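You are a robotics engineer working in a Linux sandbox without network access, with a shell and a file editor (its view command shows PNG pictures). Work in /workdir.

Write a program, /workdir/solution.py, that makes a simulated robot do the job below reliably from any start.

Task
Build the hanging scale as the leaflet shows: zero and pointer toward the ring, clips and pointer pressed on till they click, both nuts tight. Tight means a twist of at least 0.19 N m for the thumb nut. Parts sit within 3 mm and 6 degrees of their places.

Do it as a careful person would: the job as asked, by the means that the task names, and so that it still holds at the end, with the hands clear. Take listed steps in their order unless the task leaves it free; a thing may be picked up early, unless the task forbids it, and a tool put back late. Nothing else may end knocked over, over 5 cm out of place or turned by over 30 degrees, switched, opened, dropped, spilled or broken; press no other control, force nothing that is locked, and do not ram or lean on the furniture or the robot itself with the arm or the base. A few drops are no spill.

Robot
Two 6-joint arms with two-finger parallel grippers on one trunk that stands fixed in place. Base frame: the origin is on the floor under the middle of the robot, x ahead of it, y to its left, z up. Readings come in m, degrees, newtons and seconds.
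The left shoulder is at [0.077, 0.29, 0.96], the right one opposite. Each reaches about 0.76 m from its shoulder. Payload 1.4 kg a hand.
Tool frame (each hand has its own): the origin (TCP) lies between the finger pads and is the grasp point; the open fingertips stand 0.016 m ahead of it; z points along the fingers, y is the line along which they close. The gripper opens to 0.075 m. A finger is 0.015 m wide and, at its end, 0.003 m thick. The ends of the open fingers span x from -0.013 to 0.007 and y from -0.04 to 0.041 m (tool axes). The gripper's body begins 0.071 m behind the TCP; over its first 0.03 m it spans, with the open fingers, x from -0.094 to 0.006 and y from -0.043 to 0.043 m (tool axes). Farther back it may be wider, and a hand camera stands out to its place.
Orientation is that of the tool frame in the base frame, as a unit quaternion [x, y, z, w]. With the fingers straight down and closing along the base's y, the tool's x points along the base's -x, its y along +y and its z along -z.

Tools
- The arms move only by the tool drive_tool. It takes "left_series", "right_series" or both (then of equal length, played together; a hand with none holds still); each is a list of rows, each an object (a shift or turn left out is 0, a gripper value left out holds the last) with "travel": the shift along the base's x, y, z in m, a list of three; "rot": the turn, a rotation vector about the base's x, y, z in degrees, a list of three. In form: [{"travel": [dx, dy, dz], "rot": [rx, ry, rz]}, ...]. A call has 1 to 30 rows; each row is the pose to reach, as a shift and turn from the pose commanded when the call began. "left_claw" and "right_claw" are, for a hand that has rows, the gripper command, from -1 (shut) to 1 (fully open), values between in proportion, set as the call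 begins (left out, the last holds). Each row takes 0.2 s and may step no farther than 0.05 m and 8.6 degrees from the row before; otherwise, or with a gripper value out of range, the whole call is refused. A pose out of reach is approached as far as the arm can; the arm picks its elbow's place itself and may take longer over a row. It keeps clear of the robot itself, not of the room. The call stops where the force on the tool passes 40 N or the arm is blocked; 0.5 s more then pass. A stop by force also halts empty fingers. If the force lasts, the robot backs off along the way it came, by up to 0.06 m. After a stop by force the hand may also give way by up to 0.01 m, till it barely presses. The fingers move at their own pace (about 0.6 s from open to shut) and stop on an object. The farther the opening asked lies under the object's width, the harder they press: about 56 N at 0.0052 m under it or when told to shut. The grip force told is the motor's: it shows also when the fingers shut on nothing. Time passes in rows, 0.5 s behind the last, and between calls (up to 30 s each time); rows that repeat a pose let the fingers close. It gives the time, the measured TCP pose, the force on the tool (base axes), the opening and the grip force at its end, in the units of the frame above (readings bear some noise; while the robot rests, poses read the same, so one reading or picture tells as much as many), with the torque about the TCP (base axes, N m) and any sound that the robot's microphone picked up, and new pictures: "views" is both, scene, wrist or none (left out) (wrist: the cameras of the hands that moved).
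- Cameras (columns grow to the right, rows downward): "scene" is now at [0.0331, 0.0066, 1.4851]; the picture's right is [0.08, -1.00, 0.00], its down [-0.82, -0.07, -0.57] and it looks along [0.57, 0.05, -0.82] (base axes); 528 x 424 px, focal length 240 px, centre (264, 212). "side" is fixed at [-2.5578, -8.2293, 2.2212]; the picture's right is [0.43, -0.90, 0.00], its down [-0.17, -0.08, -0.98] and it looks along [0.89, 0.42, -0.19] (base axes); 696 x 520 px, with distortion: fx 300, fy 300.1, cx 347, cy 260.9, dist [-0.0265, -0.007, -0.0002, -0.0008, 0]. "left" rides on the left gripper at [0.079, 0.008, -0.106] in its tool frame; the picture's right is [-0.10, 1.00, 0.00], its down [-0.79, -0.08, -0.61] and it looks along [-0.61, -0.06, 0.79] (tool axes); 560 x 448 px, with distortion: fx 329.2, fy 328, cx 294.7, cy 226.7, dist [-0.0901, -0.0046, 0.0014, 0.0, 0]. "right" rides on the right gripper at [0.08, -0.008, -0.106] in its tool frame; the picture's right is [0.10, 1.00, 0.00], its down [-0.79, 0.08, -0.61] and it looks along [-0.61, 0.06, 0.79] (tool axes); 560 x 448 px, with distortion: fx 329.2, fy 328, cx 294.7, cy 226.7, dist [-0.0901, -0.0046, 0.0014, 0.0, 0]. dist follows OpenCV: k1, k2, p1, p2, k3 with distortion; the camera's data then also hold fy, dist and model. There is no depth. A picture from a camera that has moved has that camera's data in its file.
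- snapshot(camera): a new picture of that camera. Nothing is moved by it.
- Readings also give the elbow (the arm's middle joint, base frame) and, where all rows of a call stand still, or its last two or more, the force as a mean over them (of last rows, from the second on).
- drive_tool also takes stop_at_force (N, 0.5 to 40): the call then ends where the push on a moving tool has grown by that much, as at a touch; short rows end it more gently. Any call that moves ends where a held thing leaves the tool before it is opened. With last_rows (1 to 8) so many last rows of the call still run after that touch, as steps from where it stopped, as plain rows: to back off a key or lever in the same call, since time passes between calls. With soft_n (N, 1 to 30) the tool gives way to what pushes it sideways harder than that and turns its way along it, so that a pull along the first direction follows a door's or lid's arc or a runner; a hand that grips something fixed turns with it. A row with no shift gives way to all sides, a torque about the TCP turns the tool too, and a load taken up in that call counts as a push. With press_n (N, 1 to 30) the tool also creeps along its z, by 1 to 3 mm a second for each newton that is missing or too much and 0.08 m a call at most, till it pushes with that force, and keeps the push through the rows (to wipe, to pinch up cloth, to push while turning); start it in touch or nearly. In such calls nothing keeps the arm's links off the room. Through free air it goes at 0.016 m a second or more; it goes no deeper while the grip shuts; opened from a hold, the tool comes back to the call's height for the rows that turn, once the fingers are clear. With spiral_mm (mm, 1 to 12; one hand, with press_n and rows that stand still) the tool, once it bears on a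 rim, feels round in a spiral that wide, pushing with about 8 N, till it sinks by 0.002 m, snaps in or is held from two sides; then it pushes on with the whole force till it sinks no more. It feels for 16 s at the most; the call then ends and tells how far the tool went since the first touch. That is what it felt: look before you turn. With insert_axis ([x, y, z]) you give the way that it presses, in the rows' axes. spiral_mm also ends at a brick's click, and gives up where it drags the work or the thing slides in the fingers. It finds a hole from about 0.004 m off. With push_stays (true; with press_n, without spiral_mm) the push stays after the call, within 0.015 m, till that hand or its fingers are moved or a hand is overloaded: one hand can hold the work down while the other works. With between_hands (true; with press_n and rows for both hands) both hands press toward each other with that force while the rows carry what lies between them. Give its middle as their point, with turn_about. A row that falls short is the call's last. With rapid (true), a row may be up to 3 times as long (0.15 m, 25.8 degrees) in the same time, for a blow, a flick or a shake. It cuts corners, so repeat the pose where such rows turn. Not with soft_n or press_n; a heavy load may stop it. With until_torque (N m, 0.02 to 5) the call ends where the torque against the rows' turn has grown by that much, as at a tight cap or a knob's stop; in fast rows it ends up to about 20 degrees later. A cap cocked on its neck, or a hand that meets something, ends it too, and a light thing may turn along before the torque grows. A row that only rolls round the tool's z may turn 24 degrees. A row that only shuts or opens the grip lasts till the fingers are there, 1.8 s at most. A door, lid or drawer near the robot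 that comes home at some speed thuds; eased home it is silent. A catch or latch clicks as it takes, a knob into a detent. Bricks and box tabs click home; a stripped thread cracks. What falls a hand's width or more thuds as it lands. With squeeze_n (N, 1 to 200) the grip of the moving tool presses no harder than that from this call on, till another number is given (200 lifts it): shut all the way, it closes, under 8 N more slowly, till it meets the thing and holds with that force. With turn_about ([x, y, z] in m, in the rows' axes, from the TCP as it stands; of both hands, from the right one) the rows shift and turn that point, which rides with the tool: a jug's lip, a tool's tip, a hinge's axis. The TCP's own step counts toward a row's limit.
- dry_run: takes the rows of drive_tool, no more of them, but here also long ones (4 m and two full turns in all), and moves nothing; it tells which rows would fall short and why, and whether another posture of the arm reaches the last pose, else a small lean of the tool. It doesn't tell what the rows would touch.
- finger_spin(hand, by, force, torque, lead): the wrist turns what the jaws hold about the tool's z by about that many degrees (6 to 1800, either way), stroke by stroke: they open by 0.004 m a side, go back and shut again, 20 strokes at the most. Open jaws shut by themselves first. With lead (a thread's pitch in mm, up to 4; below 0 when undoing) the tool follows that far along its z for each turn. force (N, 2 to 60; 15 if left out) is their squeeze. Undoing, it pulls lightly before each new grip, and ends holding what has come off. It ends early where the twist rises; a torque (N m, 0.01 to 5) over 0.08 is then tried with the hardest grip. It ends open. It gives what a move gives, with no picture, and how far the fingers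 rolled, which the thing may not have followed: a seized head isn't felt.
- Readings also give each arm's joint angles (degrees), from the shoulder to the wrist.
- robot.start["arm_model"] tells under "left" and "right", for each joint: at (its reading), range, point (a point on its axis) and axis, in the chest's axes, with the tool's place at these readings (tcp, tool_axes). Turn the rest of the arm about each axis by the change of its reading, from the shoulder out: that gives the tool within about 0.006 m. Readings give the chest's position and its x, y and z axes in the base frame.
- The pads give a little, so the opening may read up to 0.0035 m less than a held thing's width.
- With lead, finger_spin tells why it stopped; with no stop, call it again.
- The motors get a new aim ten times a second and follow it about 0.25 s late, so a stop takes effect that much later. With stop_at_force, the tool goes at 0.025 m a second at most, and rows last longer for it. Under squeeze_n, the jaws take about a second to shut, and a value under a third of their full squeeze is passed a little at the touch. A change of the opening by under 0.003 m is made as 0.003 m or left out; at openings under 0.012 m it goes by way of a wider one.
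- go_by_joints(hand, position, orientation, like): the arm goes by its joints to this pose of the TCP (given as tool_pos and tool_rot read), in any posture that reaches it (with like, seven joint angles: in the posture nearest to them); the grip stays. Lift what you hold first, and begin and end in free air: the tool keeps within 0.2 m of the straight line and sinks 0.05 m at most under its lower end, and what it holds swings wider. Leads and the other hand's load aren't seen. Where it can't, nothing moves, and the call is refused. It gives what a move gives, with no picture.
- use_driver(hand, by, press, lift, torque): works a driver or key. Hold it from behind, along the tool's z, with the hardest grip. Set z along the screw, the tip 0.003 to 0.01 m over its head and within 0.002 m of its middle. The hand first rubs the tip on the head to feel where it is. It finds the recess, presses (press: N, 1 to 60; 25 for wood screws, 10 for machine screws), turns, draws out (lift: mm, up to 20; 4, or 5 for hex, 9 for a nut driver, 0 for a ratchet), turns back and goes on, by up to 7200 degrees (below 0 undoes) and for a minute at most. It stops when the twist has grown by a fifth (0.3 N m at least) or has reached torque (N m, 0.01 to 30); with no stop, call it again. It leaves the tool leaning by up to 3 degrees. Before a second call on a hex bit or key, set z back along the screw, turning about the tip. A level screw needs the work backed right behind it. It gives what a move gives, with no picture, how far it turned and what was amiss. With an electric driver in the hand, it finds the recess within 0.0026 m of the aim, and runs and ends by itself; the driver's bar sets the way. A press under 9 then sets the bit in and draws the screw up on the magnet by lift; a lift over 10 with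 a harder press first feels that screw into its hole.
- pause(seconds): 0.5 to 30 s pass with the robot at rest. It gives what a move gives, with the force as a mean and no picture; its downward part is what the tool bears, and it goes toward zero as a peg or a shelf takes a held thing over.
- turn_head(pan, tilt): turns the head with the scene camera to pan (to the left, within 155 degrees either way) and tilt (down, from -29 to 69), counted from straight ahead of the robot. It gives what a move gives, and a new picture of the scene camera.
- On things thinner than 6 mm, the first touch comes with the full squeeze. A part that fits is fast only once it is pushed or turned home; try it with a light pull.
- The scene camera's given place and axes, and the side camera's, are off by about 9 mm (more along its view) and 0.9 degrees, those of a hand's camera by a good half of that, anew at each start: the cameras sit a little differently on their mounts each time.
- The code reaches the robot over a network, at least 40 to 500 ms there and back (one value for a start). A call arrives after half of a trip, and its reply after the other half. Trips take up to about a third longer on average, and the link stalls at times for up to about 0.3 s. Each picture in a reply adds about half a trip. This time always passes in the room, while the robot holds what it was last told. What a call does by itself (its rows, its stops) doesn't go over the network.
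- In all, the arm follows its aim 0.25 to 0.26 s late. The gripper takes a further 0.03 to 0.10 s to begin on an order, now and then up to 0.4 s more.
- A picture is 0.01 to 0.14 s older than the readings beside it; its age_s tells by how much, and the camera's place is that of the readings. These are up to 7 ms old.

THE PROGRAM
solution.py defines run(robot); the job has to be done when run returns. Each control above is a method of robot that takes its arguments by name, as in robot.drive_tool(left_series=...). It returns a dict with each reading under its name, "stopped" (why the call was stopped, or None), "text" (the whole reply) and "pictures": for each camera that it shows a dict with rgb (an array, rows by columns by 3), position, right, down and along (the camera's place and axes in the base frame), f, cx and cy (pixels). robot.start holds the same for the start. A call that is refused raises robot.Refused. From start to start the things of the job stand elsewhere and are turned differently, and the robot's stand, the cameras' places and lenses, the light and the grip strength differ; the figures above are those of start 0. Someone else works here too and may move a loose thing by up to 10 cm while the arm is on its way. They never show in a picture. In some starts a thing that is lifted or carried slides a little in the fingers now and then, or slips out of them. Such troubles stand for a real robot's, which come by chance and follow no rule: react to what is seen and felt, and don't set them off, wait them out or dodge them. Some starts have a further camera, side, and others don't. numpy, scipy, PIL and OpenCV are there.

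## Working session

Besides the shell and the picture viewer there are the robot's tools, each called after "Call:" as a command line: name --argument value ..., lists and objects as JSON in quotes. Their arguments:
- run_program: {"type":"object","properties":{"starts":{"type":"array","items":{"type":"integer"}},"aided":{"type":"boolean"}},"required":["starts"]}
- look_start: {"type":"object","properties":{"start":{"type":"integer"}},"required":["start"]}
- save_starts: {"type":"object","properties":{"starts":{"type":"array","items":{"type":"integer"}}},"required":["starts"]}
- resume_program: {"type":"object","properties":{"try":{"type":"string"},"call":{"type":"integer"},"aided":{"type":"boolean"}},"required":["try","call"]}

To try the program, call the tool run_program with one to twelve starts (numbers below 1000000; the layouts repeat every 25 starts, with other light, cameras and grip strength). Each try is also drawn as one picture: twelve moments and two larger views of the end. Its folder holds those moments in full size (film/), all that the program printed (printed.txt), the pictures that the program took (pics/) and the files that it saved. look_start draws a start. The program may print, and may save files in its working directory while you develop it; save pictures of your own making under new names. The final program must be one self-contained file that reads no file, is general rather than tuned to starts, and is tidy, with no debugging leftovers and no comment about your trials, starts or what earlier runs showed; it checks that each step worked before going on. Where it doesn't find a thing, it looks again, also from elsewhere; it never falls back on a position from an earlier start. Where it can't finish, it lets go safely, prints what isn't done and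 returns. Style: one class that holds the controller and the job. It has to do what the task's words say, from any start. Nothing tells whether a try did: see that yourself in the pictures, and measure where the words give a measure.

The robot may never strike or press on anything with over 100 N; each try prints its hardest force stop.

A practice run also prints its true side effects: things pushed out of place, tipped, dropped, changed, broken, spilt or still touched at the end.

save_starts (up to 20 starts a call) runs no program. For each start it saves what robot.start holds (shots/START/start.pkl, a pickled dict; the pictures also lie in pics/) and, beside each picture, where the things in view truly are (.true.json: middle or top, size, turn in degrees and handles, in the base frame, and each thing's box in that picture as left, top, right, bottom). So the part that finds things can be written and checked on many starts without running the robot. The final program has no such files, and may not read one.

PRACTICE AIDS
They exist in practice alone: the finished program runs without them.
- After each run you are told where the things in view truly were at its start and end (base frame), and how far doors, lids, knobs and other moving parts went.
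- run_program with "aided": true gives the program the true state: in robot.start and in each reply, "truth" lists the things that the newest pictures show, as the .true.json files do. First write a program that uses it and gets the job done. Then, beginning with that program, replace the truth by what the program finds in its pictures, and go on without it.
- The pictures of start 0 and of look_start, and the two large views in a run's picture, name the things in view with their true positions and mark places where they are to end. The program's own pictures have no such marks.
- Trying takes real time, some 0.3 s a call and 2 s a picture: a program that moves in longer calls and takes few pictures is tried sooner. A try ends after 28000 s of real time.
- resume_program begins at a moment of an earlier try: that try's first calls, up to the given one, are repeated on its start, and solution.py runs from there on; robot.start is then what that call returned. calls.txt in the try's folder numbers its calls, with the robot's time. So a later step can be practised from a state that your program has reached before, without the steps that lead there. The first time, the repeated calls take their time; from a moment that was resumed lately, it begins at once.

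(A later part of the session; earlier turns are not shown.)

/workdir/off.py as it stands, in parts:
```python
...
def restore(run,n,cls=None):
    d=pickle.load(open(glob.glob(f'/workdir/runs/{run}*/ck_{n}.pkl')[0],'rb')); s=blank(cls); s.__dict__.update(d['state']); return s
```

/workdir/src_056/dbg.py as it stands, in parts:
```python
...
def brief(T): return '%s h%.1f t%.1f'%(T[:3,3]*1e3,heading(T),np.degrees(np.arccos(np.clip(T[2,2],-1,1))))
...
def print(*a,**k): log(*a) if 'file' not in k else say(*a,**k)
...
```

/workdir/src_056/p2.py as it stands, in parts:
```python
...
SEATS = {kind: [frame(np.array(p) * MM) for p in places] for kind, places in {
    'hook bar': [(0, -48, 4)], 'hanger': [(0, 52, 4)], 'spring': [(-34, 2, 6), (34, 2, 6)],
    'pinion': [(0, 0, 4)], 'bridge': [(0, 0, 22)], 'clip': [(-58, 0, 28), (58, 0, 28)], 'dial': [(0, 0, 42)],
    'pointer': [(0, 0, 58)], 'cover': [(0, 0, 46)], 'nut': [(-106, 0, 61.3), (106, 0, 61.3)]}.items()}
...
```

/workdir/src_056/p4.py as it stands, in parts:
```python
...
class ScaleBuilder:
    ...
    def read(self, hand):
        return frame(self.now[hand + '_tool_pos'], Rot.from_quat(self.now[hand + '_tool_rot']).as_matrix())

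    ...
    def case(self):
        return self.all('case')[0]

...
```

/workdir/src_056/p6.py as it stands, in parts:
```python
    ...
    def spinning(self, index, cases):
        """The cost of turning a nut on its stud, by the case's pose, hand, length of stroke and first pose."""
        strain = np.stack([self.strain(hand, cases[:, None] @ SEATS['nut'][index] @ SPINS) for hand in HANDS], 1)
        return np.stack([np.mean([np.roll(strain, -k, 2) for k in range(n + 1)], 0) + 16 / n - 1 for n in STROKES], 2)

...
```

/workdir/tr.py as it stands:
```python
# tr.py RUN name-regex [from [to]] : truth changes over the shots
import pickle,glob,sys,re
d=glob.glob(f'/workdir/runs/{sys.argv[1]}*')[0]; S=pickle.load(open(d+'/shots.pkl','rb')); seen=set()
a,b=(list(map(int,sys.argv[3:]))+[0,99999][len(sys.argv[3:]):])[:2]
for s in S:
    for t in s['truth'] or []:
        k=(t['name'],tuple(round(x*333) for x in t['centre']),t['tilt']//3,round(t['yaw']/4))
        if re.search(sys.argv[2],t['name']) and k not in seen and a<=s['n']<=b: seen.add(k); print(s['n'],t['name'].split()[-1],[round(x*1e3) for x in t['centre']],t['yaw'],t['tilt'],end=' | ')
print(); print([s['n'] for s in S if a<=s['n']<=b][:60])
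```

```bash
cd /workdir && cat src/p4.py
```

```text
# ---------------------------------------------------------------- the robot and its job

SIGHT = np.array([-np.sin(19 * DEG), 0, np.cos(19 * DEG)])  # from a hand's camera, clear of the fingertips
LOOKS = np.array([turn('z', way) @ turn('y', -pitch) @ DOWN @ turn('z', roll)
                  for way in range(-90, 91, 15) for pitch in range(-20, 51, 10) for roll in (-50, -25, 0, 25, 50)])
PRODS = np.array([turn('z', way) @ turn('y', -pitch) @ DOWN @ turn('z', roll) for way in range(-45, 46, 15)
                  for pitch in (0, 15, 30, 40, 47, 52, 56, 60) for roll in range(-90, 91, 30)])
STIFFNESS = np.array([255, 255, 255, 14, 14, 10])  # of the joints, in N m a radian
JOINT_DOUBT = np.array([0.6, 0.6, 0.6, 3.5, 2, 3]) * DEG
CHAIN = np.eye(6) + np.pad(np.tril(np.ones((3, 3)), -1), (1, 2))  # a link's pitch takes in the errors of those before it
AHEAD = frame((0.33, 0, 0.05)) @ DOWN  # from an arm's root: about here its readings tell the tool's place best
SHUT, SPARE = 4 * MM, 11 * MM  # the opening for looking, and how much wider than a part the fingers come down
GAZE = unit(np.array([-0.079, 0, 0.116]))  # from a hand's camera to its fingertips
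GRIP, WIDE = 19 * MM, 44 * MM  # how high over a nut's seat the fingertips turn it, and their opening between strokes
SPINS = frame(GRIP * UP) @ turn('z', np.arange(0, -360, -7.5)) @ DOWN @ frame(-TIP)  # tool poses on a nut, clockwise
STROKES = (16, 12, 8, 6)  # how many of them a stroke may go through
PITCH, THREAD = 1 * MM, 5.8 * MM
SNUG, TIGHT = 0.2, 0.32  # N m; a nut needs 0.19
SKEW = {'hook bar': 1.3, 'hanger': 1.3, 'dial': 2.5, 'pointer': 2.5}  # degrees past which a part is turned true again
ASKEW = 25 * DEG  # a part that is turned farther than this from what was planned is planned for anew
DEPTH = 4 * MM  # how far a held part may lie behind or before where its size in the picture puts it
SAG = 4 * DEG  # a cover that droops farther than this is not held firmly
PROBES = np.mgrid[-16:17, -16:17, :1].reshape(3, -1).T * MM / 4  # where a pin may be, from where it was seen
STOPOVER, CLEARING = 4, 3  # the costs of putting a part down on the way, and of moving one out of the way
CHART = MAP_CORNER + CELL * np.stack(np.meshgrid(*[np.arange(1.5, n, 4) for n in MAP_SIZE], indexing='ij'), -1)


class Mishap(Exception):
    """A step went wrong in a way that another try may mend."""


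class ScaleBuilder:
    def __init__(self, robot):
        self.robot, self.now, self.heard = robot, robot.start, ''
        self.given_root, self.root, self.given_mount, self.mount, self.finger_fit, self.offsets = {}, {}, {}, {}, {}, {}
        for hand in HANDS:
            joints = robot.start['arm_model'][hand]['point']
            self.root[hand] = self.given_root[hand] = np.array([*joints[0][:2], joints[1][2]]) + robot.start['chest position']
            self.mount[hand] = self.given_mount[hand] = inv(self.read(hand)) @ make_view(robot.start['pictures'][hand])['read']
            self.offsets[hand] = np.zeros(6)
        self.bench = 0.74  # a bench's usual height, till it is measured
        self.things, self.marks, self.sightings, self.views, self.site, self.kept = [], [], [], [], None, []
        self.edge, self.tall, self.home = np.float32(CHART[[0, 0, -1, -1], [0, -1, -1, 0]]), np.zeros(MAP_SIZE, bool), None
        self.top, self.unseen = np.ones((2, *CHART.shape[:2]), bool)
        self.counts = {material: np.zeros(CHART.shape[:2]) for material in ('bench', 'wood', 'paper')}
        self.grasps, self.seats = {kind: make_grasps(kind) for kind in PINCHES}, {}

    # ------------------------------------------------------------ where things are

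    def read(self, hand):
        return frame(self.now[hand + '_tool_pos'], Rot.from_quat(self.now[hand + '_tool_rot']).as_matrix())

    def opening(self, hand):
        return self.now[hand + '_grip_width']

    def angles(self, hand, reading):
        return arm_angles(self.given_root[hand], reading)[0]

    def corrected(self, hand, reading):
        return arm_pose(self.root[hand], self.angles(hand, reading) + self.offsets[hand])

    def as_read(self, hand, T):
        return arm_pose(self.given_root[hand], arm_angles(self.root[hand], T)[0] - self.offsets[hand])

    def tool(self, hand):
        return self.corrected(hand, self.read(hand))

    def add(self, kind, T):
        self.things.append(dict(kind=kind, T=T, hand=None, hold=None, seat=None, misses=0, drawn=[], felt=False))
        return self.things[-1]

    def all(self, kind):
        return [thing for thing in self.things if thing['kind'] == kind]

    @property
    def case(self):
        return self.all('case')[0]

    def loose(self):
        return [thing for thing in self.things if thing['kind'] in SEATS and thing['seat'] is None]

    def forget(self, thing):
        self.things = [t for t in self.things if t is not thing]

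    def pose(self, thing):
        if thing['hand']:
            return self.tool(thing['hand']) @ thing['hold']
        return thing['T'] if thing['seat'] is None else self.pose(self.case) @ thing['seat']

    def carried(self, thing):
        return thing['hand'] or thing['seat'] is not None and self.case['hand']

    def terrain(self, without=(), caution=1):
        """The heights of all that stands on the bench; with caution, also of what may stand there."""
        standing = [t for t in self.things if not self.carried(t)
                    and not any(t is w or w['kind'] == 'case' and t['seat'] is not None for w in without)]
        unknown = max([0] + [POINTS[kind][:, 2].max() + 0.008 for kind, n in KIT.items() if len(self.all(kind)) < n])
        H = height_map([(SHAPES[t['kind']], self.pose(t)) for t in standing], self.bench + caution * unknown)
        H[self.tall] = self.bench + caution * 0.25
        return H

    # ------------------------------------------------------------ moving

    def call(self, name, **arguments):
        self.now = getattr(self.robot, name)(**arguments)
        self.heard += ''.join(line for line in self.now['text'].splitlines() if line.startswith('heard'))
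        return self.now

    def strain(self, hand, T):
        """How awkward tool poses are for an arm; inf where it can't take them."""
        q, stretch = arm_angles(self.root[hand], T)
        way, upper, fore, pitch, swing, roll = np.moveaxis(np.degrees(q - self.offsets[hand]), -1, 0)
        wrist, roll = np.abs(fore - pitch - 13.8), np.abs(roll)
        can = (stretch < 0.513) & (upper - fore > 14) & (upper - fore < 145) & (wrist < 85) & (roll < 115)
        ahead = (T[..., 0, :3] @ BULK.T).min(-1) + T[..., 0, 3]  # of the robot's own body
        can &= (np.abs(swing) < 75) & (np.abs(way) < 95) & (ahead > 0.183)
        excess = (stretch - 0.45) / 0.04, (roll - 95) / 18, (wrist - 72) / 12, (0.25 - stretch) / 0.05, (0.205 - ahead) / 0.015
        cost = sum(np.maximum(x, 0) ** 2 for x in excess)
        return np.where(can, cost, np.inf)

    def within_reach(self, hand, T):
        """Poses drawn in toward the shoulder as far as the elbow needs."""
        q = arm_angles(self.root[hand], T)[0]
        lack = np.maximum(14 * DEG - (q[..., 1] - q[..., 2]), 0) / 2
        q[..., 1] += lack
        q[..., 2] -= lack
        return arm_pose(self.root[hand], q)

    def drive(self, hand, path, opening=None, **options):
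        """Leads the tool through true poses. Tells whether it went on to the end."""
        goals = np.array([self.read(hand), *self.as_read(hand, np.array(path))])
        if opening is not None:
            options[hand + '_claw'] = float(np.clip(opening / 0.0375 - 1, -1, 1))
        for i in range(1, len(goals), 30):
            steps = gap(goals[i - 1], goals[i:i + 30])
            rows = [dict(travel=s[:3].tolist(), rot=np.degrees(s[3:]).tolist()) for s in steps]
            if self.call('drive_tool', **{hand + '_series': rows}, **options)['stopped']:
                return False
        return True

    def bear(self, hand, path, point, force):
        """Leads the tool along a path while a point of it pushes with a force. The soft joints get the lead that this takes."""
        q = arm_angles(self.root[hand], np.array([path[0]] * 6 + list(path) + [path[-1]] * 4))[0]
        places = (arm_pose(self.root[hand], q[:, None] + 1e-4 * np.c_[np.zeros(6), CHAIN].T) @ np.r_[point, 1])[..., :3]
        lead = (places[:, 1:] - places[:, :1]) / 1e-4 @ force / STIFFNESS @ CHAIN.T
        share = np.r_[np.arange(1, 7) / 6, np.ones(len(path)), np.arange(3, -1, -1) / 4]
        self.drive(hand, arm_pose(self.root[hand], q + share[:, None] * lead))

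    def straight(self, start, goal, step=0.025):
        x = gap(start, goal)
        n = int(max(length(x[:3]) / step, length(x[3:]) / (5 * DEG))) + 1
        x = np.outer(np.arange(1, n + 1) / n, x)
        return frame(start[:3, 3] + x[:, :3], Rot.from_rotvec(x[:, 3:]).as_matrix() @ start[:3, :3])

    def swing(self, hand, start, goal, step):
        """A path on which all joints turn evenly."""
        a, b = arm_angles(self.root[hand], np.array([start, goal]))[0]
        fine = arm_pose(self.root[hand], np.linspace(a, b, 41))
        x = gap(fine[:-1], fine[1:])
        rows = np.r_[0, np.cumsum(np.maximum(length(x[:, :3]) / step, length(x[:, 3:]) / (6.5 * DEG)))]
        u = np.interp(np.linspace(0, rows[-1], int(rows[-1]) + 2), rows, np.linspace(0, 1, 41))
        return arm_pose(self.root[hand], a + u[:, None] * (b - a))

    def slide_to(self, hand, goal, step=0.025, **options):
        return self.drive(hand, self.within_reach(hand, self.straight(self.tool(hand), goal, step)), **options)

    def settle(self, hand, goal, close=0.5 * MM, tries=4):
        """Goes straight to a pose, and corrects till the readings agree."""
        for _ in range(tries):
            x = gap(self.tool(hand), goal)
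            if length(x[:2]) < close and abs(x[2]) < 1.5 * close and length(x[3:]) < close / 0.06:
                break
            if not self.slide_to(hand, goal):
                raise Mishap('the hand met something, or lost its load')

    def load(self, hand):
        """Points of what a hand carries, in its tool's frame; lowered by as much as they may droop."""
        tool = self.tool(hand)
        loads = [carry(self.pose(t), FLESH[t['kind']]) for t in self.things if self.carried(t) == hand]
        return [carry(inv(tool), p - np.outer(0.1 * length(p[:, :2] - tool[:2, 3]), UP)) for p in loads]

    def travel(self, hand, goal, opening=None):
        """Goes to a pose through free air: up as far as needed, over, and down."""
        H, start, load = cv2.dilate(self.terrain(), disc(8)), self.tool(hand), self.load(hand)
        points = np.vstack([gripper_points(w) for w in {self.opening(hand), opening or self.opening(hand)}] + load)
        step = 0.022 if load else 0.035
        for level in min(start[2, 3], goal[2, 3]) + np.arange(0, 0.2, 0.012):
            a, b = [raised(T, max(0, level - T[2, 3])) for T in (start, goal)]
            over = self.swing(hand, *self.within_reach(hand, np.array([a, b])), step)
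            if clearance(H, self.swing(hand, over[0], over[-1], 0.008), points).min() > 0.014:
                break
        up = self.straight(start, a, step) if a[2, 3] > start[2, 3] + MM else over[:0]
        down = [b, *self.straight(b, goal, step)] if b[2, 3] > goal[2, 3] + MM else []
        if not self.drive(hand, self.within_reach(hand, np.array([*up, *over, *down, goal])), opening):
            self.slide_to(hand, raised(self.tool(hand), 0.03))
            raise Mishap('the arm met something on its way, or lost its load')

    def park(self, hand, lift=0):
        side = np.sign(self.root[hand][1])
        rest = frame(self.root[hand] + (0.17, side * 0.13, lift)) @ turn('z', side * 35) @ DOWN
        if length(gap(self.tool(hand), rest)[:3]) > 0.025:
            self.travel(hand, rest)

    def make_way(self, hand):
        self.park(HANDS[1 - HANDS.index(hand)])

    # ------------------------------------------------------------ looking

    def look(self, hand):
        """A view from a hand's camera, or from the head's if there is no hand."""
        view = make_view(self.robot.snapshot(camera=hand or 'scene')['pictures'][hand or 'scene'])
        view.update(hand=hand)
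        if hand:
            view.update(fingers=finger_solids(hand, self.opening(hand)), reading=view['read'] @ inv(self.given_mount[hand]))
        return view

    def camera(self, view):
        return self.corrected(view['hand'], view['reading']) @ self.mount[view['hand']] if view['hand'] else view['read']

    def scenery(self, view, without=()):
        """All that a view may show, as solids with their poses in the camera's frame. The fingers come first."""
        to_camera = inv(self.camera(view))
        scene = [(view['fingers'], inv(self.mount[view['hand']]))] if view['hand'] else []
        return scene + [(SHAPES[t['kind']], to_camera @ self.pose(t)) for t in self.things if not any(t is w for w in without)]

    def see(self, view, thing, errors, search=0, guess=None, near=None):
        """Fits a thing, or what is near a point of it, to a view; errors is what doubt() takes. Finds a pose in the base frame."""
        kind, C, T = thing['kind'], self.camera(view), self.pose(thing) if guess is None else guess
        seated = [t for t in self.things if t['seat'] is not None] if kind == 'case' else []
        solids = SHAPES[kind] + [s for t in seated for s in moved(SHAPES[t['kind']], t['seat'])]
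        others = self.scenery(view, [thing] + seated)
        if near is not None:
            others.append(([s for s in solids if length(s['centre'] - near) > 0.035], inv(C) @ T))
            solids = [s for s in solids if length(s['centre'] - near) <= 0.035]
        found = fit(view, solids, inv(C) @ T, doubt(T, *errors), others, (8, 5, 3, 2) if search > 10 else (4, 3, 2), search)
        headed = HEADINGS[kind](view, found['T']) if kind == 'clip' or kind in HEADINGS and errors[3] >= 2 else None
        if headed is not None and headed is not found['T']:
            found = fit(view, solids, headed, doubt(T, 1, errors[1] / 2, errors[2] / 2, 2), others, (4, 3, 2))
        return dict(found, seen=found['T'], T=C @ found['T'], headed=headed is not None)

    def vantages(self, hand, target, distance):
        """Tool poses from which a hand's camera sees a point, and their costs."""
        way = target - self.root[hand]
        tools = turn('z', np.degrees(np.arctan2(way[1], way[0]))) @ LOOKS
        tools[:, :3, 3] = target - tools[:, :3, :3] @ (self.mount[hand][:3, 3] + distance * SIGHT)
        cost = self.strain(hand, tools) + 6 * (1 + (tools[:, :3, :3] @ SIGHT)[:, 2])
        tools, cost = tools[np.isfinite(cost)], cost[np.isfinite(cost)]
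        free = clearance(cv2.dilate(self.terrain(), disc(12)), tools, gripper_points(SHUT)) > 0.02
        return tools[free], cost[free]

    def look_at(self, hand, target, distance, unlike=(), novelty=1.5):
        """A view of a point with shut fingers, from a posture unlike those of the given views; None if there is none."""
        tools, cost = self.vantages(hand, np.array(target), distance)
        if not len(tools):
            return None
        earlier = [self.angles(hand, view['reading']) for view in unlike if view['hand'] == hand]
        if earlier:
            q = arm_angles(self.root[hand], tools)[0]
            cost = cost - novelty * length((q[:, None] - earlier) * (2, 2, 2, 2, 2, 1)).min(1)
        self.make_way(hand)
        self.travel(hand, tools[cost.argmin()], SHUT)
        return self.look(hand)

    # ------------------------------------------------------------ learning the errors of the arms and cameras

    def find_fingers(self, view):
        """Tells from the open fingers how a hand's camera truly sits."""
        hand = view['hand']
        given = self.given_mount[hand]
        A = np.kron(np.eye(2), given[:3, :3])
        A[:3, 3:] = np.cross(given[:3, 3], given[:3, :3].T).T
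        spread = A @ np.diag(np.square([0.004, 0.004, 0.005, 0.006, 0.006, 0.006])) @ A.T
        found = max((fit(view, view['fingers'], inv(given), spread, (), (10, 6, 4, 3, 2), 40, frame(UP * z) @ inv(given))
                     for z in (-0.008, 0, 0.008)), key=lambda found: found['share'])
        if found['share'] > 0.65:
            self.finger_fit[hand], self.mount[hand] = found, inv(found['T'])
        return hand in self.finger_fit

    def mark_case(self, height):
        """Begins to use the case, where it stands this high over the bench, as a mark to measure the arms by."""
        self.marks.append(dict(height=height, place=np.r_[self.case['T'][:2, 3], heading(self.case['T']) * DEG]))

    def note_case(self, view, found):
        noise = 4 * found['cov'] + doubt(found['T'], 0.8, 0.8, 0.2, 0.2)
        self.sightings.append(dict(hand=view['hand'], q=self.angles(view['hand'], view['reading']), seen=found['seen'],
                                   weight=np.linalg.inv(np.linalg.cholesky(noise)), mark=len(self.marks) - 1))

    def calibrate(self):
        """Finds the errors of the arms and cameras, the bench's height and the marks that agree with all sightings."""
        side, mark, q, seen, weight = [np.array([HANDS.index(s[k]) if k == 'hand' else s[k] for s in self.sightings])
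                                       for k in ('hand', 'mark', 'q', 'seen', 'weight')]
        given, places = np.array([self.given_root[h] for h in HANDS]), np.array([m['place'] for m in self.marks])
        fingers = np.array([self.finger_fit[h]['T'] for h in HANDS])
        slack = np.array([np.linalg.cholesky(2 * self.finger_fit[h]['cov']) for h in HANDS])
        heights, ahead = np.array([m['height'] for m in self.marks]), arm_angles(np.zeros(3), AHEAD)[0]

        def unpack(x):
            arms, place = x[:30].reshape(2, 15), places + x[31:].reshape(-1, 3) * (0.01, 0.01, 0.05)
            offsets, bench = (arms[:, :6] * JOINT_DOUBT) @ CHAIN.T, self.bench + 0.01 * x[30]
            roots = given + AHEAD[:3, 3] - arm_pose(np.zeros(3), ahead + offsets)[:, :3, 3] + 3 * MM * arms[:, 6:9]
            mounts = inv(fingers @ twist((slack @ arms[:, 9:, None])[..., 0]))
            marks = frame(np.c_[place[:, :2], bench + heights]) @ turn('z', np.degrees(place[:, 2]))
            return offsets, roots, mounts, bench, place, marks

        def misses(x):
            offsets, roots, mounts, _, _, marks = unpack(x)
            miss = untwist(inv(arm_pose(roots[side], q + offsets[side]) @ mounts[side] @ seen) @ marks[mark])
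            miss = (weight @ miss[..., None])[..., 0]
            return np.r_[(miss / (1 + (miss ** 2).mean(1, keepdims=True) / 3) ** 0.4).ravel(), x[:30], x[30:] / 10]

        *arms, self.bench, place, marks = unpack(least_squares(misses, np.zeros(31 + places.size), max_nfev=25).x)
        self.offsets, self.root, self.mount = [dict(zip(HANDS, x)) for x in arms]
        self.case['T'] = marks[-1]
        for m, p in zip(self.marks, place):
            m['place'] = p
```

```bash
cd /workdir && cat > t17.py <<'E'
exec(open('off.py').read())
for n in (137,672):
    s=restore('056_start128',n)
    print(brief(s.case['T']),brief(s.site))
    for i in (0,1):
        for nm,T in (('case',s.case['T']),('site',s.site)):
            c=s.spinning(i,T[None])[0]; print(i,nm,c.min((1,2)),c.min(2).round(1), (T@SEATS['nut'][i])[:3,3]*1e3)
E
python t17.py; grep -n "case" runs/056_start128/log.txt | grep -E "see #(8[01][0-9]|820)" | tail -5; python tr.py 056_start128 case 660 824 | tail -4
```

```text
[438.9  58.9 740.9] h-148.9 t0.0 [438.9  58.9 740.9] h-148.9 t0.0
0 case [3.1 inf] [[inf inf inf 3.1]
 [inf inf inf inf]] [529.7 113.6 802.2]
0 site [3.1 inf] [[inf inf inf 3.1]
 [inf inf inf inf]] [529.7 113.6 802.2]
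1 case [0. 0.] [[0.  0.3 1.  1.7]
 [0.  0.3 1.  1.7]] [348.1   4.3 802.2]
1 site [0. 0.] [[0.  0.3 1.  1.7]
 [0.  0.3 1.  1.7]] [348.1   4.3 802.2]
[440.   56.2 741. ] h-150.4 t0.4 [438.9  58.9 740.9] h-148.9 t0.0
0 case [inf inf] [[inf inf inf inf]
 [inf inf inf inf]] [532.4 108.9 801.7]
0 site [3.1 inf] [[inf inf inf 3.1]
 [inf inf inf inf]] [529.7 113.6 802.2]
1 case [0. 0.] [[0.  0.3 1.  1.7]
 [0.  0.3 1.  1.7]] [348.    4.3 802.9]
1 site [0. 0.] [[0.  0.3 1.  1.7]
 [0.  0.3 1.  1.7]] [348.1   4.3 802.2]
999:  see #817 l case 0.0 0 [ 0. -0.  0. -0. -0. -0.]
1000:  see #817 l case 0.0 0 [ 0. -0.  0. -0. -0. -0.]
1004:  see #820 l case 0.76 413 [ 0.4  0.8  0.4 -0.2 -0.  -0.5]
1005:  see #820 l case 0.0 0 [ 0. -0.  0. -0.  0.  0.]
1006:  see #820 l case 0.0 0 [ 0. -0.  0. -0.  0.  0.]
662 case [437, 58, 773] -150.0 0 | 
[662, 669, 672, 674, 676, 679, 685, 687, 691, 695, 697, 699, 701, 705, 708, 711, 715, 717, 721, 725, 730, 734, 738, 742, 744, 749, 753, 757, 759, 761, 766, 771, 775, 779, 781, 783, 788, 790, 792, 796, 800, 804, 808, 812, 817, 820, 823]
```

```bash
cd /workdir && grep -E "CHECKPOINT|<spot" runs/056_start129/log.txt | cut -c1-200 | tail -3; grep -E "^add clip|> draw_near|  bear" runs/056_start129/log.txt | cut -c1-150 | tail -52; python tr.py 056_start129 clip 0 800 | cut -c1-150 | tail -30
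```

```text
CHECKPOINT insert ('pinion', 0) 330 t=564
CHECKPOINT insert ('bridge', 0) 384 t=639
CHECKPOINT insert ('clip', 0) 426 t=685
add clip [457.6  20.1 745.8] h-0.0 t0.1 #71
add clip [740.9  69.6 746. ] h0.0 t0.3 #73
  bear 423 [ -0.  -0. -10.] moved [ 0.1 -0.1 -0.8  0.3  0.  -0. ] F [-3.1  0.8  5.3] heard: snap
> draw_near clip [call 426]
  bear 433 [-1.7  3.6 -7. ] moved [-1.8  0.  -6.5  0.2  0.7 -0.2] F [ 0.9 -0.4 -1.9] heard: snap
add clip [740.2  68.5 745.9] h0.0 t0.3 #458
> draw_near clip [call 458]
  bear 466 [-1.7  3.6 -7. ] moved [-5.8  0.6 -7.9  0.4  1.6 -0.5] F [ 1.2 -0.4 -3.2] heard: snap
add clip [739.2  71.  745.8] h0.0 t0.3 #482
> draw_near clip [call 482]
  bear 489 [-1.8  3.6 -7. ] moved [-1.3 -0.2 -3.7  0.2  0.6 -0.1] F [ 1.1 -0.5 -3.3] heard: snap
add clip [740.8  66.9 746.1] h0.0 t0.6 #503
> draw_near clip [call 503]
  bear 511 [-1.7  3.6 -7. ] moved [-4.5  0.4 -6.9  0.2  1.3 -0.4] F [ 6.1  0.1 -2.8] heard: snap
add clip [739.5  71.4 745.6] h-0.0 t0.3 #526
> draw_near clip [call 526]
  bear 534 [-1.8  3.6 -7. ] moved [-2.9  0.1 -5.4  0.1  0.9 -0.3] F [-5.2  0.2 -0.9] heard: snap
add clip [739.9  69.8 745.6] h0.0 t0.2 #550
> draw_near clip [call 550]
  bear 558 [-1.7  3.6 -7. ] moved [-3.9  0.4 -6.2  0.6  1.   0.1] F [ 9.3  0.9 -5.3] heard: snap
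add clip [741.6  66.4 745.8] h0.0 t0.2 #574
> draw_near clip [call 574]
  bear 582 [-1.7  3.6 -7. ] moved [-4.3 -0.8 -7.2  0.4  0.9 -0.5] F [ 7.4 -0.2 -3. ] heard: snap
add clip [739.1  69.6 745.6] h-0.0 t0.3 #598
> draw_near clip [call 598]
  bear 607 [-1.7  3.6 -7. ] moved [-5.9 -0.1 -6.5  0.3  1.5 -0.4] F [ 7.3  0.  -3.4] heard: snap
add clip [739.6  69.1 745.5] h-0.0 t0.5 #623
> draw_near clip [call 623]
  bear 630 [-1.7  3.6 -7. ] moved [-1.3  0.3 -6.   0.2  0.7 -0.3] F [ 4.8  0.4 -3.7] heard: snap
add clip [739.9  69.3 745.8] h0.0 t0.3 #645
> draw_near clip [call 645]
  bear 654 [-1.7  3.6 -7. ] moved [-4.7  1.1 -8.1  0.7  1.5 -0.4] F [-3.3 -0.2 -0.3] heard: snap
add clip [738.7  66.3 745.5] h0.0 t0.2 #670
> draw_near clip [call 670]
  bear 677 [-1.7  3.6 -7. ] moved [-5.3  0.2 -6.8  0.4  1.4 -0.5] F [ 0.7 -0.4 -3.9] heard: snap
add clip [736.3  63.8 745.6] h0.0 t0.5 #692
> draw_near clip [call 692]
  bear 700 [-1.7  3.6 -7. ] moved [-4.5  0.  -5.4  0.4  0.8 -0.3] F [ 5.1  0.  -2.6] heard: snap
add clip [736.3  63.5 745.7] h0.0 t0.3 #714
> draw_near clip [call 714]
  bear 721 [-1.7  3.6 -7. ] moved [-3.7  0.8 -5.8  0.3  1.1 -0.5] F [-1.2 -1.3 -2.3] heard: snap
add clip [736.2  63.1 745.9] h-0.0 t0.2 #737
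> draw_near clip [call 737]
  bear 745 [-1.7  3.6 -7. ] moved [-5.4  0.5 -6.9  0.4  1.4 -0.3] F [ 5.9 -0.7 -2.7] heard: snap
add clip [736.1  62.8 745.8] h-0.0 t0.2 #761
> draw_near clip [call 761]
  bear 769 [-1.7  3.6 -7. ] moved [-3.9  0.5 -7.6  0.3  1.1 -0.3] F [ 6.2 -0.1 -4.6] heard: snap
add clip [736.5  61.7 745.6] h0.0 t0.3 #785
> draw_near clip [call 785]
  bear 793 [-1.7  3.6 -7. ] moved [-3.3  0.6 -7.1 -0.1  1.1 -0.4] F [-4.4 -0.5 -0.3] heard: snap
add clip [736.7  61.2 745.9] h-0.0 t0.2 #809
2 clip [456, 18, 746] -31.0 0 | 8 clip [737, 69, 746] 171.0 0 | 394 clip [457, 18, 775] -31.0 0 | 396 clip [384, -258, 820] -46.0 1 | 401 clip [384, -
[2, 4, 6, 8, 10, 12, 14, 16, 18, 20, 22, 25, 27, 30, 32, 34, 36, 38, 40, 43, 46, 49, 51, 54, 57, 59, 62, 64, 66, 68, 71, 73, 76, 78, 85, 87, 93, 95, 9
```

```bash
cd /workdir && cat src/p2.py | head -175
```

```text
# ---------------------------------------------------------------- the parts (mm; z up from their foot, y to the ring)

def crossbar():
    return [box(-41, 41, -5, 5, 0, 6, 'steel'), box(-9, 9, -9, 9, 0, 6.5, 'steel'), hole(0, 0, 6.5, 3.2),
            tube(-34, 0, 6, 15.5, 2, 'steel'), tube(34, 0, 6, 15.5, 2, 'steel')]


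def both_sides(make):
    return make(-1) + make(1)


SHAPES = {
    'case': [tube(0, 0, 0, 4.1, 85.3, 'blue'), tube(0, 0, 4.1, 23.2, 2.1, 'steel'),
             tube(0, 0, 4.1, 45.8, 85.3, 'blue', 81.7, (-84.5, 85.4)), tube(0, 0, 4.1, 45.8, 85.3, 'blue', 81.7, (94.6, 264.5)),
             tube(0, 52, 4.1, 16.2, 2.5, 'steel'), tube(0, -48, 4.1, 16.2, 2.5, 'steel')] + both_sides(lambda k: [
                 box(k * 84, k * 118, -12.3, 12.3, 39.6, 45.2, 'blue'), tube(k * 106, 0, 45.2, 64.4, 2.9, 'steel'),
                 tube(k * 58, 0, 4.1, 22, 5.7, 'steel'), tube(k * 58, 0, 22, 34.4, 2.9, 'steel'),
                 tube(k * 53.9, 53.9, 4.1, 41.8, 3.3, 'blue'), tube(k * 53.9, -53.9, 4.1, 41.8, 3.3, 'blue')]),
    'hook bar': crossbar() + [box(-4, 4, -52, 0, 0, 6, 'steel'), box(9.8, 16, 0, 69, 0, 6, 'steel'), box(8, 9.9, 9, 69, 0, 6, 'steel', False),
                              tube(0, -74, 1.2, 4.4, 17.4, 'steel', 11.7, (-135, 90))],
    'hanger': crossbar() + [box(-4, 4, 0, 51, 0, 6, 'steel'), tube(0, 68.1, 1, 6, 18.8, 'steel', 12)],
    'spring': [tube(0, 6.5, -33.7, 33.7, 6.55, 'black', lying=True)] + both_sides(
        lambda k: [tube(0, k * 50, 6.3, 6.5, 6.1, 'black', 4)]),
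    'pinion': [tube(0, 0, 0, 8.5, 7.7, 'brass'), tube(0, 0, 8.5, 52.3, 5.7, 'brass'), tube(0, 0, 52.3, 58.5, 2.6, 'brass')],
    'bridge': [box(-68, 68, -10, 10, 0, 5.5, 'zinc'), hole(0, 0, 5.5, 6.26), hole(-58, 0, 5.5, 3.1), hole(58, 0, 5.5, 3.1)],
    'clip': [tube(0, 0, 1, 10, 7.8, 'black'), tube(0, 0, 10, 11.8, 6.5, 'black'), tube(0, 0, 0, 1, 7.2, 'black'), hole(0, 0, 0, 3)],
    'dial': [tube(0, 0, 0, 2, 80.5, 'paper'), tube(0, 0, 1.98, 2.02, 78, 'red', 75.3), tube(0, 0, 2, 10.4, 13.5, 'black', 6.8),
             prism([(0, 61.5), (6.2, 76), (-6.2, 76)], 1.98, 2.02, 'red')],
    'pointer': [tube(0, 0, 0, 11.3, 7.8, 'red'), prism([(-3.6, 6), (3.6, 6), (0.8, 67), (-0.8, 67)], 0, 1.7, 'red'),
                prism([(-3.7, -6), (3.7, -6), (6.1, -24.9), (-6.1, -24.9)], 0, 1.7, 'red')],
    'cover': [tube(0, 0, 0, 26.4, 86.3, 'blue', 78), tube(0, 0, 26.4, 30, 83.3, 'blue', 76.8), tube(0, 0, 27.4, 27.5, 76.8, 'glass')]
    + both_sides(lambda k: [box(k * 84, k * 119, -12.2, 12.2, 0, 9.6, 'blue'), hole(k * 106, 0, 9.6, 3.35)]),
    'nut': [tube(0, 0, 0.6, 21.8, 5.7, 'brass'), tube(0, 0, 21.8, 32.2, 12.55, 'brass'), tube(0, 0, 32.2, 33, 11.7, 'brass'),
            hole(0, 0, 0, 3.3)],
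    'cradle': [box(-129, 129, -80, 80, 0, 18, 'wood')] + both_sides(lambda k: [
        tube(k * x, j * y, 18, z, 6, 'wood') for j in (-1, 1) for x, y, z in ((65, 65, 41), (101, 19, 62))]),
    'board': [box(-130, 130, -55, 55, 0, 8, 'wood'), box(-4, 4, 8, 48, 8, 17, 'wood'), box(-89, -81, 8, 48, 8, 17, 'wood'),
              tube(50, -27, 8, 18, 2, 'steel'), tube(105, -27, 8, 18, 2, 'steel')],
}
SITE = [tube(0, 0, 0, 50, 105, 'blue'), box(-135, 135, -25, 25, 0, 70, 'blue'), box(-25, 25, -150, 150, 0, 20, 'blue')]
POINTS = {kind: corners(solids) for kind, solids in SHAPES.items()}
MIDDLE = {kind: (p.min(0) + p.max(0)) / 2 for kind, p in POINTS.items()}
KIT = {'board': 1, 'pinion': 1, 'cover': 1, 'dial': 1, 'hook bar': 1, 'hanger': 1, 'bridge': 1, 'spring': 2, 'pointer': 1,
       'nut': 2, 'clip': 2}
CRADLE, RIM = 18 * MM, 76 * MM  # the heights of the cradle, and of the cover's rim in the case
PEG = np.array([105, -27, 8]) * MM  # where the pinion stands on the board
ROUND = {'pinion': (0, 90), 'clip': (0, 180, 90), 'nut': (0, 180, 90, 71.5)}  # with the tilts at which they come to rest
CLICKING = ('clip', 'pointer')
BULKY = ('board', 'dial', 'cover')  # these seldom show whole in a close view
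PLAYING = ('hook bar', 'hanger', 'spring', 'dial', 'pointer')  # these have play in their seats
TWO_WAYS = ('spring', 'bridge', 'cover')

# Where each part sits in the case.
SEATS = {kind: [frame(np.array(p) * MM) for p in places] for kind, places in {
    'hook bar': [(0, -48, 4)], 'hanger': [(0, 52, 4)], 'spring': [(-34, 2, 6), (34, 2, 6)],
    'pinion': [(0, 0, 4)], 'bridge': [(0, 0, 22)], 'clip': [(-58, 0, 28), (58, 0, 28)], 'dial': [(0, 0, 42)],
    'pointer': [(0, 0, 58)], 'cover': [(0, 0, 46)], 'nut': [(-106, 0, 61.3), (106, 0, 61.3)]}.items()}
# The heights in the case at which a part's foot meets what it goes over.
GATES = {'hook bar': [17.5], 'hanger': [17.5], 'spring': [15], 'pinion': [24], 'bridge': [57, 35.5], 'clip': [35.5],
         'dial': [57], 'pointer': [64], 'nut': [66]}
ORDER = [(kind, i) for kind, seats in SEATS.items() for i in range(len(seats))]

# Where each part can be pinched: x, y, z, heading of the closing line, width, reach of the tips past that point, cost.
BAR = [(x, 0, 3.5, 90, 10, 2.5, abs(x) / 20) for x in (-25, -21, -17, 17, 21, 25)]
PINCHES = {
    'case': [(83.5 * np.cos(a * DEG), 83.5 * np.sin(a * DEG), 37, a, 3.7, 12, 0)
             for q in range(0, 360, 90) for a in (q + 22, q + 29, q + 62, q + 72)],
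    'hook bar': BAR + [(12.4, y, 3.5, 0, 7.5, 2.5, np.hypot(y, 12) / 20) for y in (18, 26, 40, 58)]
    + [(0, -y, 3.5, 0, 8, 2.5, y / 20) for y in (18, 23, 45)],
    'hanger': BAR + [(0, y, 3.5, 0, 8, 2.5, y / 20) for y in (18, 42)],
    'spring': [(0, y, 6.5, 0, 13, 4.5, abs(y) / 20) for y in (-22, 0, 22)],
    'pinion': [(0, 0, 42, 0, 11.4, 9, 0), (0, 0, 40, 0, 11.4, 4, 1)],
    'bridge': [(x, 0, 3.2, 90, 20, 2.2, abs(x) / 25) for x in (-50, -20, 0, 20, 50)],
    'clip': [(0, 0, 5.6, 0, 15.2, 4, 0), (0, 0, 6.7, 0, 15.2, 2.5, 0.5), (0, 0, 4.5, 0, 15.2, 2.5, 0.7)],
    'dial': [(0, 0, 6.8, a, 26, 3.3, 1.5 * (abs(a - 90) > 45)) for a in np.arange(22.5, 180, 45)],
    'pointer': [(0, 0, 6.8, a, 15.6, 3.6, abs(a) / 90) for a in range(-90, 90, 15)],
    'cover': [(x, 0, 5, 90, 24.4, 4, 3 * (abs(x) > 105)) for x in (-108, -102, 102, 108)],
    'nut': [(0, 0, 27, 0, 25.4, 6, 0), (0, 0, 25.5, 0, 25.4, 3, 3)],
}
# Where else a fingertip can press on a part to draw it nearer.
HANDLES = {kind: [(r * np.cos(a), r * np.sin(a), 0) for a in np.radians(np.arange(0, 360, 20))] for kind, r in (('dial', 62), ('cover', 64))}
EYES = np.array([(0, 50, 0), (0, -50, 0)]) * MM  # a spring rolls under a fingertip, unless that presses an eye flat


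def middle(kind, T):
    return carry(T, MIDDLE[kind])


def rim_by(seat):
    """The place on the cover's rim that is next to a nut's seat."""
    return frame((-0.026 * np.sign(seat[0, 3]), 0, RIM - seat[2, 3])) @ seat


def close_range(kind):
    """The distance from which a part shows well."""
    return 0.19 + 0.45 * np.ptp(POINTS[kind], axis=0).max()


def flesh(solids):
    """Points that fill solids, some 7 mm apart."""
    p = np.vstack([(b + u * (b[:, None] - b)).reshape(-1, 3) for s in solids for b in s['blocks']
                   for u in np.linspace(0, 0.5, 2 + int(np.ptp(b, axis=0).max() / 0.016))])
    return p[np.unique(np.rint(p / 0.007), axis=0, return_index=True)[1]]


FLESH = {kind: flesh(SHAPES[kind]) for kind in PINCHES}


def footprint(kind, T):
    """Points that cover a part as seen from above."""
    p = carry(T, FLESH[kind])[:, :2]
    return p[np.unique(np.rint(p / 0.007), axis=0, return_index=True)[1]]


def trailed(kind, T, handle, step):
    """The pose of a part after a point of it is drawn along the bench by a short step."""
    p = carry(T, FLESH[kind]) - handle
    angle = -np.cross(p.mean(0), step)[2] / (p[:, :2] ** 2).sum(1).mean() * (0.25 if kind == 'spring' else 1)
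    return frame(handle + step) @ turn('z', np.degrees(angle)) @ frame(-handle) @ T


def propped(kind, T, ground):
    """The pose in which a part would lean on what lies under it."""
    p = carry(T, FLESH[kind])
    arms, lack = np.c_[np.ones(len(p)), (p - p.mean(0))[:, :2]], ground[cells(p[:, :2])] - p[:, 2]
    rise, dx, dy = linprog((1, 0, 0), -arms, -lack, bounds=[(-1, 1), (-0.6, 0.6), (-0.6, 0.6)]).x
    lean = np.array([dy, -dx, 0]) @ T[:3, :3] * (1, kind != 'spring', 0)
    return frame(p.mean(0) + rise * UP, T[:3, :3]) @ twist(np.r_[0, 0, 0, lean]) @ frame(-FLESH[kind].mean(0))


def alike(kind, T):
    """The poses of a part that can't be told from T. A round part on its side has its x axis level."""
    if kind in TWO_WAYS:
        return T @ turn('z', [0, 180])
    if kind not in ROUND:
        return T[None]
    if abs(T[2, 2]) > 0.94:
        return T @ turn('z', np.arange(0, 360, 15))
    return T @ turn('z', np.degrees(np.arctan2(-T[2, 0], T[2, 1])) + np.array([0, 180]))


def tilted(kind, T, tilt):
    """A round part, turned about its middle till its axis is so many degrees from upright."""
    axis = unit(T[:3, 2] * (1, 1, 0) + (1e-9, 0, 0)) * np.sin(tilt * DEG) + UP * np.cos(tilt * DEG)
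    return frame(middle(kind, T), Rot.align_vectors([axis], [T[:3, 2]])[0].as_matrix() @ T[:3, :3]) @ frame(-MIDDLE[kind])


def rests(kind, step):
    """The ways a part can lie on a level top, with its middle over the origin; headings go by so many degrees."""
    turns = turn('z', np.arange(0, 180 if kind in TWO_WAYS + ('case', 'board') else 360, step))
    if kind in ROUND:
        turns = np.vstack([turns[:None if tilt % 180 else 1] @ turn('x', tilt) for tilt in ROUND[kind]])
    poses = turns @ frame(-MIDDLE[kind])
    poses[:, 2, 3] -= (poses[:, 2, :3] @ POINTS[kind].T).min(1) + poses[:, 2, 3]
    return poses


# ---------------------------------------------------------------- finding parts by their colour and outline

HUES = {'bench': (0, 0), 'blue': (-0.19, 0.59), 'grey': (0.33, 0.22), 'wood': (0.68, -0.15), 'brass': (0.72, -0.9), 'red': (1.4, 0.1)}
GREYS = {'black': (-9, 0.1), 'steel': (-9, 0.9), 'zinc': (0.1, 9), 'paper': (0.2, 9)}  # brightness beside the bench's
DULL = ('black', 'steel', 'zinc', 'wood')


def coloured(view, material):
    """The pixels of a view that may be of a material. Colours are judged against the green of the bench."""
    if 'hue' not in view:
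        L = np.log(cv2.GaussianBlur(view['rgb'].astype(np.float32), (0, 0), 0.8) + 6)
        green = L[(L[..., 1] - L[..., 0] > 0.17) & (L[..., 1] - L[..., 2] > 0.03)]
        L -= np.median(green, 0) if len(green) > 2000 else np.median(L) + np.array([0.1, 0.45, 0.25])
        chroma, light = L[..., ::2] - L[..., 1:2], L.mean(2)
        apart = np.array([length(chroma - np.float32(h)) for h in HUES.values()])
        apart[0] = 2 * apart[0] + (light < -0.9)
        view.update(hue=np.uint8(apart.argmin(0)), light=np.int8(30 * light.clip(-4, 4)))
```

```bash
cd /workdir && cat src/p3.py; python tr.py 056_start129 clip 426 800 | head -1 | tr '|' '\n' | grep -v "\[[34]" | cut -c1-60 | head -20
```

```text
# ---------------------------------------------------------------- the arm and its gripper

SHOULDER, UPPER, FORE, WRIST = 0.02, 0.264, 0.2523, 0.074
WRIST_CENTRE = np.array([-0.0437, 0, -0.1665])
BULK = np.array([(x, k * y, z) for x, y, z in ((105, 23, -115), (-97, 47, -54), (-95, 60, -200), (0, 40, 16)) for k in (1, -1)]) * MM
TIP = np.array([0.0013, 0, 0.016])
FINGER = np.array([(16, -4, 2.9), (7.3, -12.9, 4.3), (-9.6, -24.3, 7.2), (-52, -53, 24.6)])  # z, back edge, thickness
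DOWN = turn('y', 180)
UP = np.array([0, 0, 1.0])


def arm_angles(root, T):
    """For tool poses: the arm's heading, the pitch of its three links, the wrist's swing and roll; and its stretch."""
    X, Z = T[..., :3, 0], T[..., :3, 2]
    W = T[..., :3, 3] + T[..., :3, :3] @ WRIST_CENTRE - root
    out = unit(W * (1, 1, 0))
    side = np.cross(UP, out)
    pitch = np.arctan2(Z[..., 2], (Z * out).sum(-1))
    cos, sin = np.cos(pitch), np.sin(pitch)
    axis = out * sin[..., None] - UP * cos[..., None]
    roll = np.arctan2((np.cross(axis, X) * Z).sum(-1), (axis * X).sum(-1))
    r, h = np.hypot(W[..., 0], W[..., 1]) - SHOULDER - WRIST * cos, W[..., 2] - WRIST * sin
    stretch, slope = np.hypot(r, h), np.arctan2(h, r)
    upper = slope + np.arccos(np.clip((stretch ** 2 + UPPER ** 2 - FORE ** 2) / (2 * stretch * UPPER), -1, 1))
    fore = slope - np.arccos(np.clip((stretch ** 2 + FORE ** 2 - UPPER ** 2) / (2 * stretch * FORE), -1, 1))
    swing = np.arcsin(np.clip((Z * side).sum(-1), -1, 1))
    return np.stack([np.arctan2(W[..., 1], W[..., 0]), upper, fore, pitch, swing, roll], -1), stretch


def arm_pose(root, q):
    cos, sin = np.cos(q)[..., None], np.sin(q)[..., None]
    out = cos[..., 0, :] * (1, 0, 0) + sin[..., 0, :] * (0, 1, 0)
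    upper, fore, link = [out * cos[..., k, :] + UP * sin[..., k, :] for k in (1, 2, 3)]
    side = np.cross(UP, out)
    Z, axis = link * cos[..., 4, :] + side * sin[..., 4, :], np.cross(side, link)
    X = axis * cos[..., 5, :] + np.cross(Z, axis) * sin[..., 5, :]
    R = np.stack([X, np.cross(Z, X), Z], -1)
    return frame(root + SHOULDER * out + UPPER * upper + FORE * fore + WRIST * link - R @ WRIST_CENTRE, R)


def slant(T, way):
    """The angle between a direction in a tool's frame and straight down."""
    return np.degrees(np.arccos(np.clip(-T[..., 2, :3] @ way, -1, 1)))


def finger_solids(hand, opening):
    half, k = opening / MM / 2, 1 if hand == 'left' else -1
    solids = both_sides(lambda k: [
        hull([(x, k * (half + y), z) for z, back, thick in FINGER[i:i + 2] for x in (6.6, back) for y in (0.2, thick)], 'hand')
        for i in range(3)] + [box(-70, 7, k * half, k * (half + 25), -64, -52, 'hand', False)])
    return solids + [box(-40, 8, k * (half + 25), k * (half - 38), -75, -62, 'hand', False),
                     box(-60, 3, -45, 45, -100, -72, 'hand', False)]


def crate(x0, x1, y0, y1, z0, z1, step):
    """Points on the faces of a box."""
    axes = [np.linspace(a, b, int(np.ceil(abs(b - a) / step)) + 1) for a, b in ((x0, x1), (y0, y1), (z0, z1))]
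    p = np.stack(np.meshgrid(*axes), -1).reshape(-1, 3)
    return p[(p[:, :2] == (x0, y0)).any(1) | (p[:, :2] == (x1, y1)).any(1) | (z0 != z1) & ((p[:, 2] == z0) | (p[:, 2] == z1))]


def gripper_points(opening):
    """Points on the fingers, and with some margin on the gripper's body, its camera and the wrist."""
    half, parts = opening / MM / 2, []
    for z in (16, 12, 7, 1, -5, -11, -18, -25, -33, -42, -52):
        back, thick = [np.interp(-z, -FINGER[:, 0], FINGER[:, k]) for k in (1, 2)]
        parts += [crate(back, 6.7, k * half, k * (half + thick), z, z, 5.5 if z > -20 else 8) for k in (1, -1)]
    wide = max(47, half + 29)
    camera = carry(frame((79, 0, -106)) @ turn('y', -37.6), crate(-14, 14, -23, 23, 2, -27, 14))
    parts += [crate(-97, 10, -wide, wide, -54, -100, 16), camera, crate(10, 62, -8, 8, -100, -100, 14), crate(-95, 8, -60, 60, -135, -200, 40)]
    return np.vstack(parts) * MM


# ---------------------------------------------------------------- heights over the bench

CELL, MAP_CORNER, MAP_SIZE = 1.5 * MM, np.array([-0.2, -0.95]), (900, 1270)


def disc(radius):
    return cv2.getStructuringElement(cv2.MORPH_ELLIPSE, (2 * radius + 1,) * 2)


def height_map(bodies, floor):
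    H = np.full(MAP_SIZE, floor, np.float32)
    for block in sorted((carry(T, b) for solids, T in bodies for s in solids for b in s['blocks']), key=lambda b: b[:, 2].max()):
        outline = cv2.convexHull(np.rint((block[:, :2] - MAP_CORNER)[:, ::-1] / CELL * 8).astype(np.int32))
        cv2.fillConvexPoly(H, outline, float(max(block[:, 2].max(), floor)), shift=3)
    return H


def cells(xy):
    ij = ((xy - MAP_CORNER.astype(xy.dtype)) / xy.dtype.type(CELL) + 0.5).astype(np.int32)
    return np.clip(ij[..., 0], 0, MAP_SIZE[0] - 1), np.clip(ij[..., 1], 0, MAP_SIZE[1] - 1)


def square(points):
    """Where points lie on the coarser chart of the bench."""
    return tuple(index // 4 for index in cells(points[..., :2]))


def clearance(H, poses, points):
    """For each pose, the least height of its points over a height map."""
    out, points = np.empty(len(poses)), np.c_[points, np.ones(len(points))].astype(np.float32)
    for i in range(0, len(poses), 500):
        p = points @ np.swapaxes(poses[i:i + 500, :3], 1, 2).astype(np.float32)
        out[i:i + 500] = (p[..., 2] - H[cells(p[..., :2])]).min(1)
    return out


def make_grasps(kind):
    """The tool poses, in a part's frame, that pinch it without touching it elsewhere; with their widths and costs."""
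    pitches = np.arange(-180, 180, 7.5) if kind in ROUND else np.r_[-37.5:46:7.5, 50]
    place = frame((0.5, 0, 0))
    own = height_map([(SHAPES[kind], place)], 0)
    tools, widths, costs = [], [], []
    for x, y, z, line, width, depth, cost in PINCHES[kind]:
        for way in (-90,) if kind in ROUND else (-90, 90):
            G = frame(np.array((x, y, z)) * MM) @ turn('z', line + way) @ turn('y', -pitches) @ DOWN @ frame(UP * depth * MM - TIP)
            if kind not in ROUND:
                sunk = (z - depth) * MM - (G @ (0.0067, 0, 0.016, 1))[:, 2].clip(max=(G @ (-0.004, 0, 0.016, 1))[:, 2])
                G[:, 2, 3] += np.maximum(sunk, 0) * (z < 10)
            if kind == 'case':
                G = G @ frame((0.004, 0, 0))
            for spare, shift in () if kind in ROUND else ((8, 0),) if kind == 'case' else ((4, -1.5), (4, 1.5), (11, 0)):
                along = frame(turn('z', line + way)[:3, 0] * shift * MM)
                G = G[clearance(own, place @ along @ G, gripper_points((width + spare) * MM)) > 0.3 * MM]
            tools.append(G)
            widths += [width * MM] * len(G)
            hidden = (inv(G)[:, 0, 3] < -0.012) & (kind != 'case') & ((kind != 'cover') | (G[:, 2, 2] < -0.95))  # by the fingers
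            costs += list(cost + 2.5 * hidden)
    return dict(tool=np.vstack(tools), width=np.array(widths), cost=np.array(costs, float))

 426 clip [737, 69, 746] 171.0 0 
 480 clip [737, 67, 746] 171.0 0 
 501 clip [738, 66, 746] 171.0 0 
 643 clip [738, 64, 746] 171.0 0 
 773 clip [739, 60, 746] 172.0 0 
 
```

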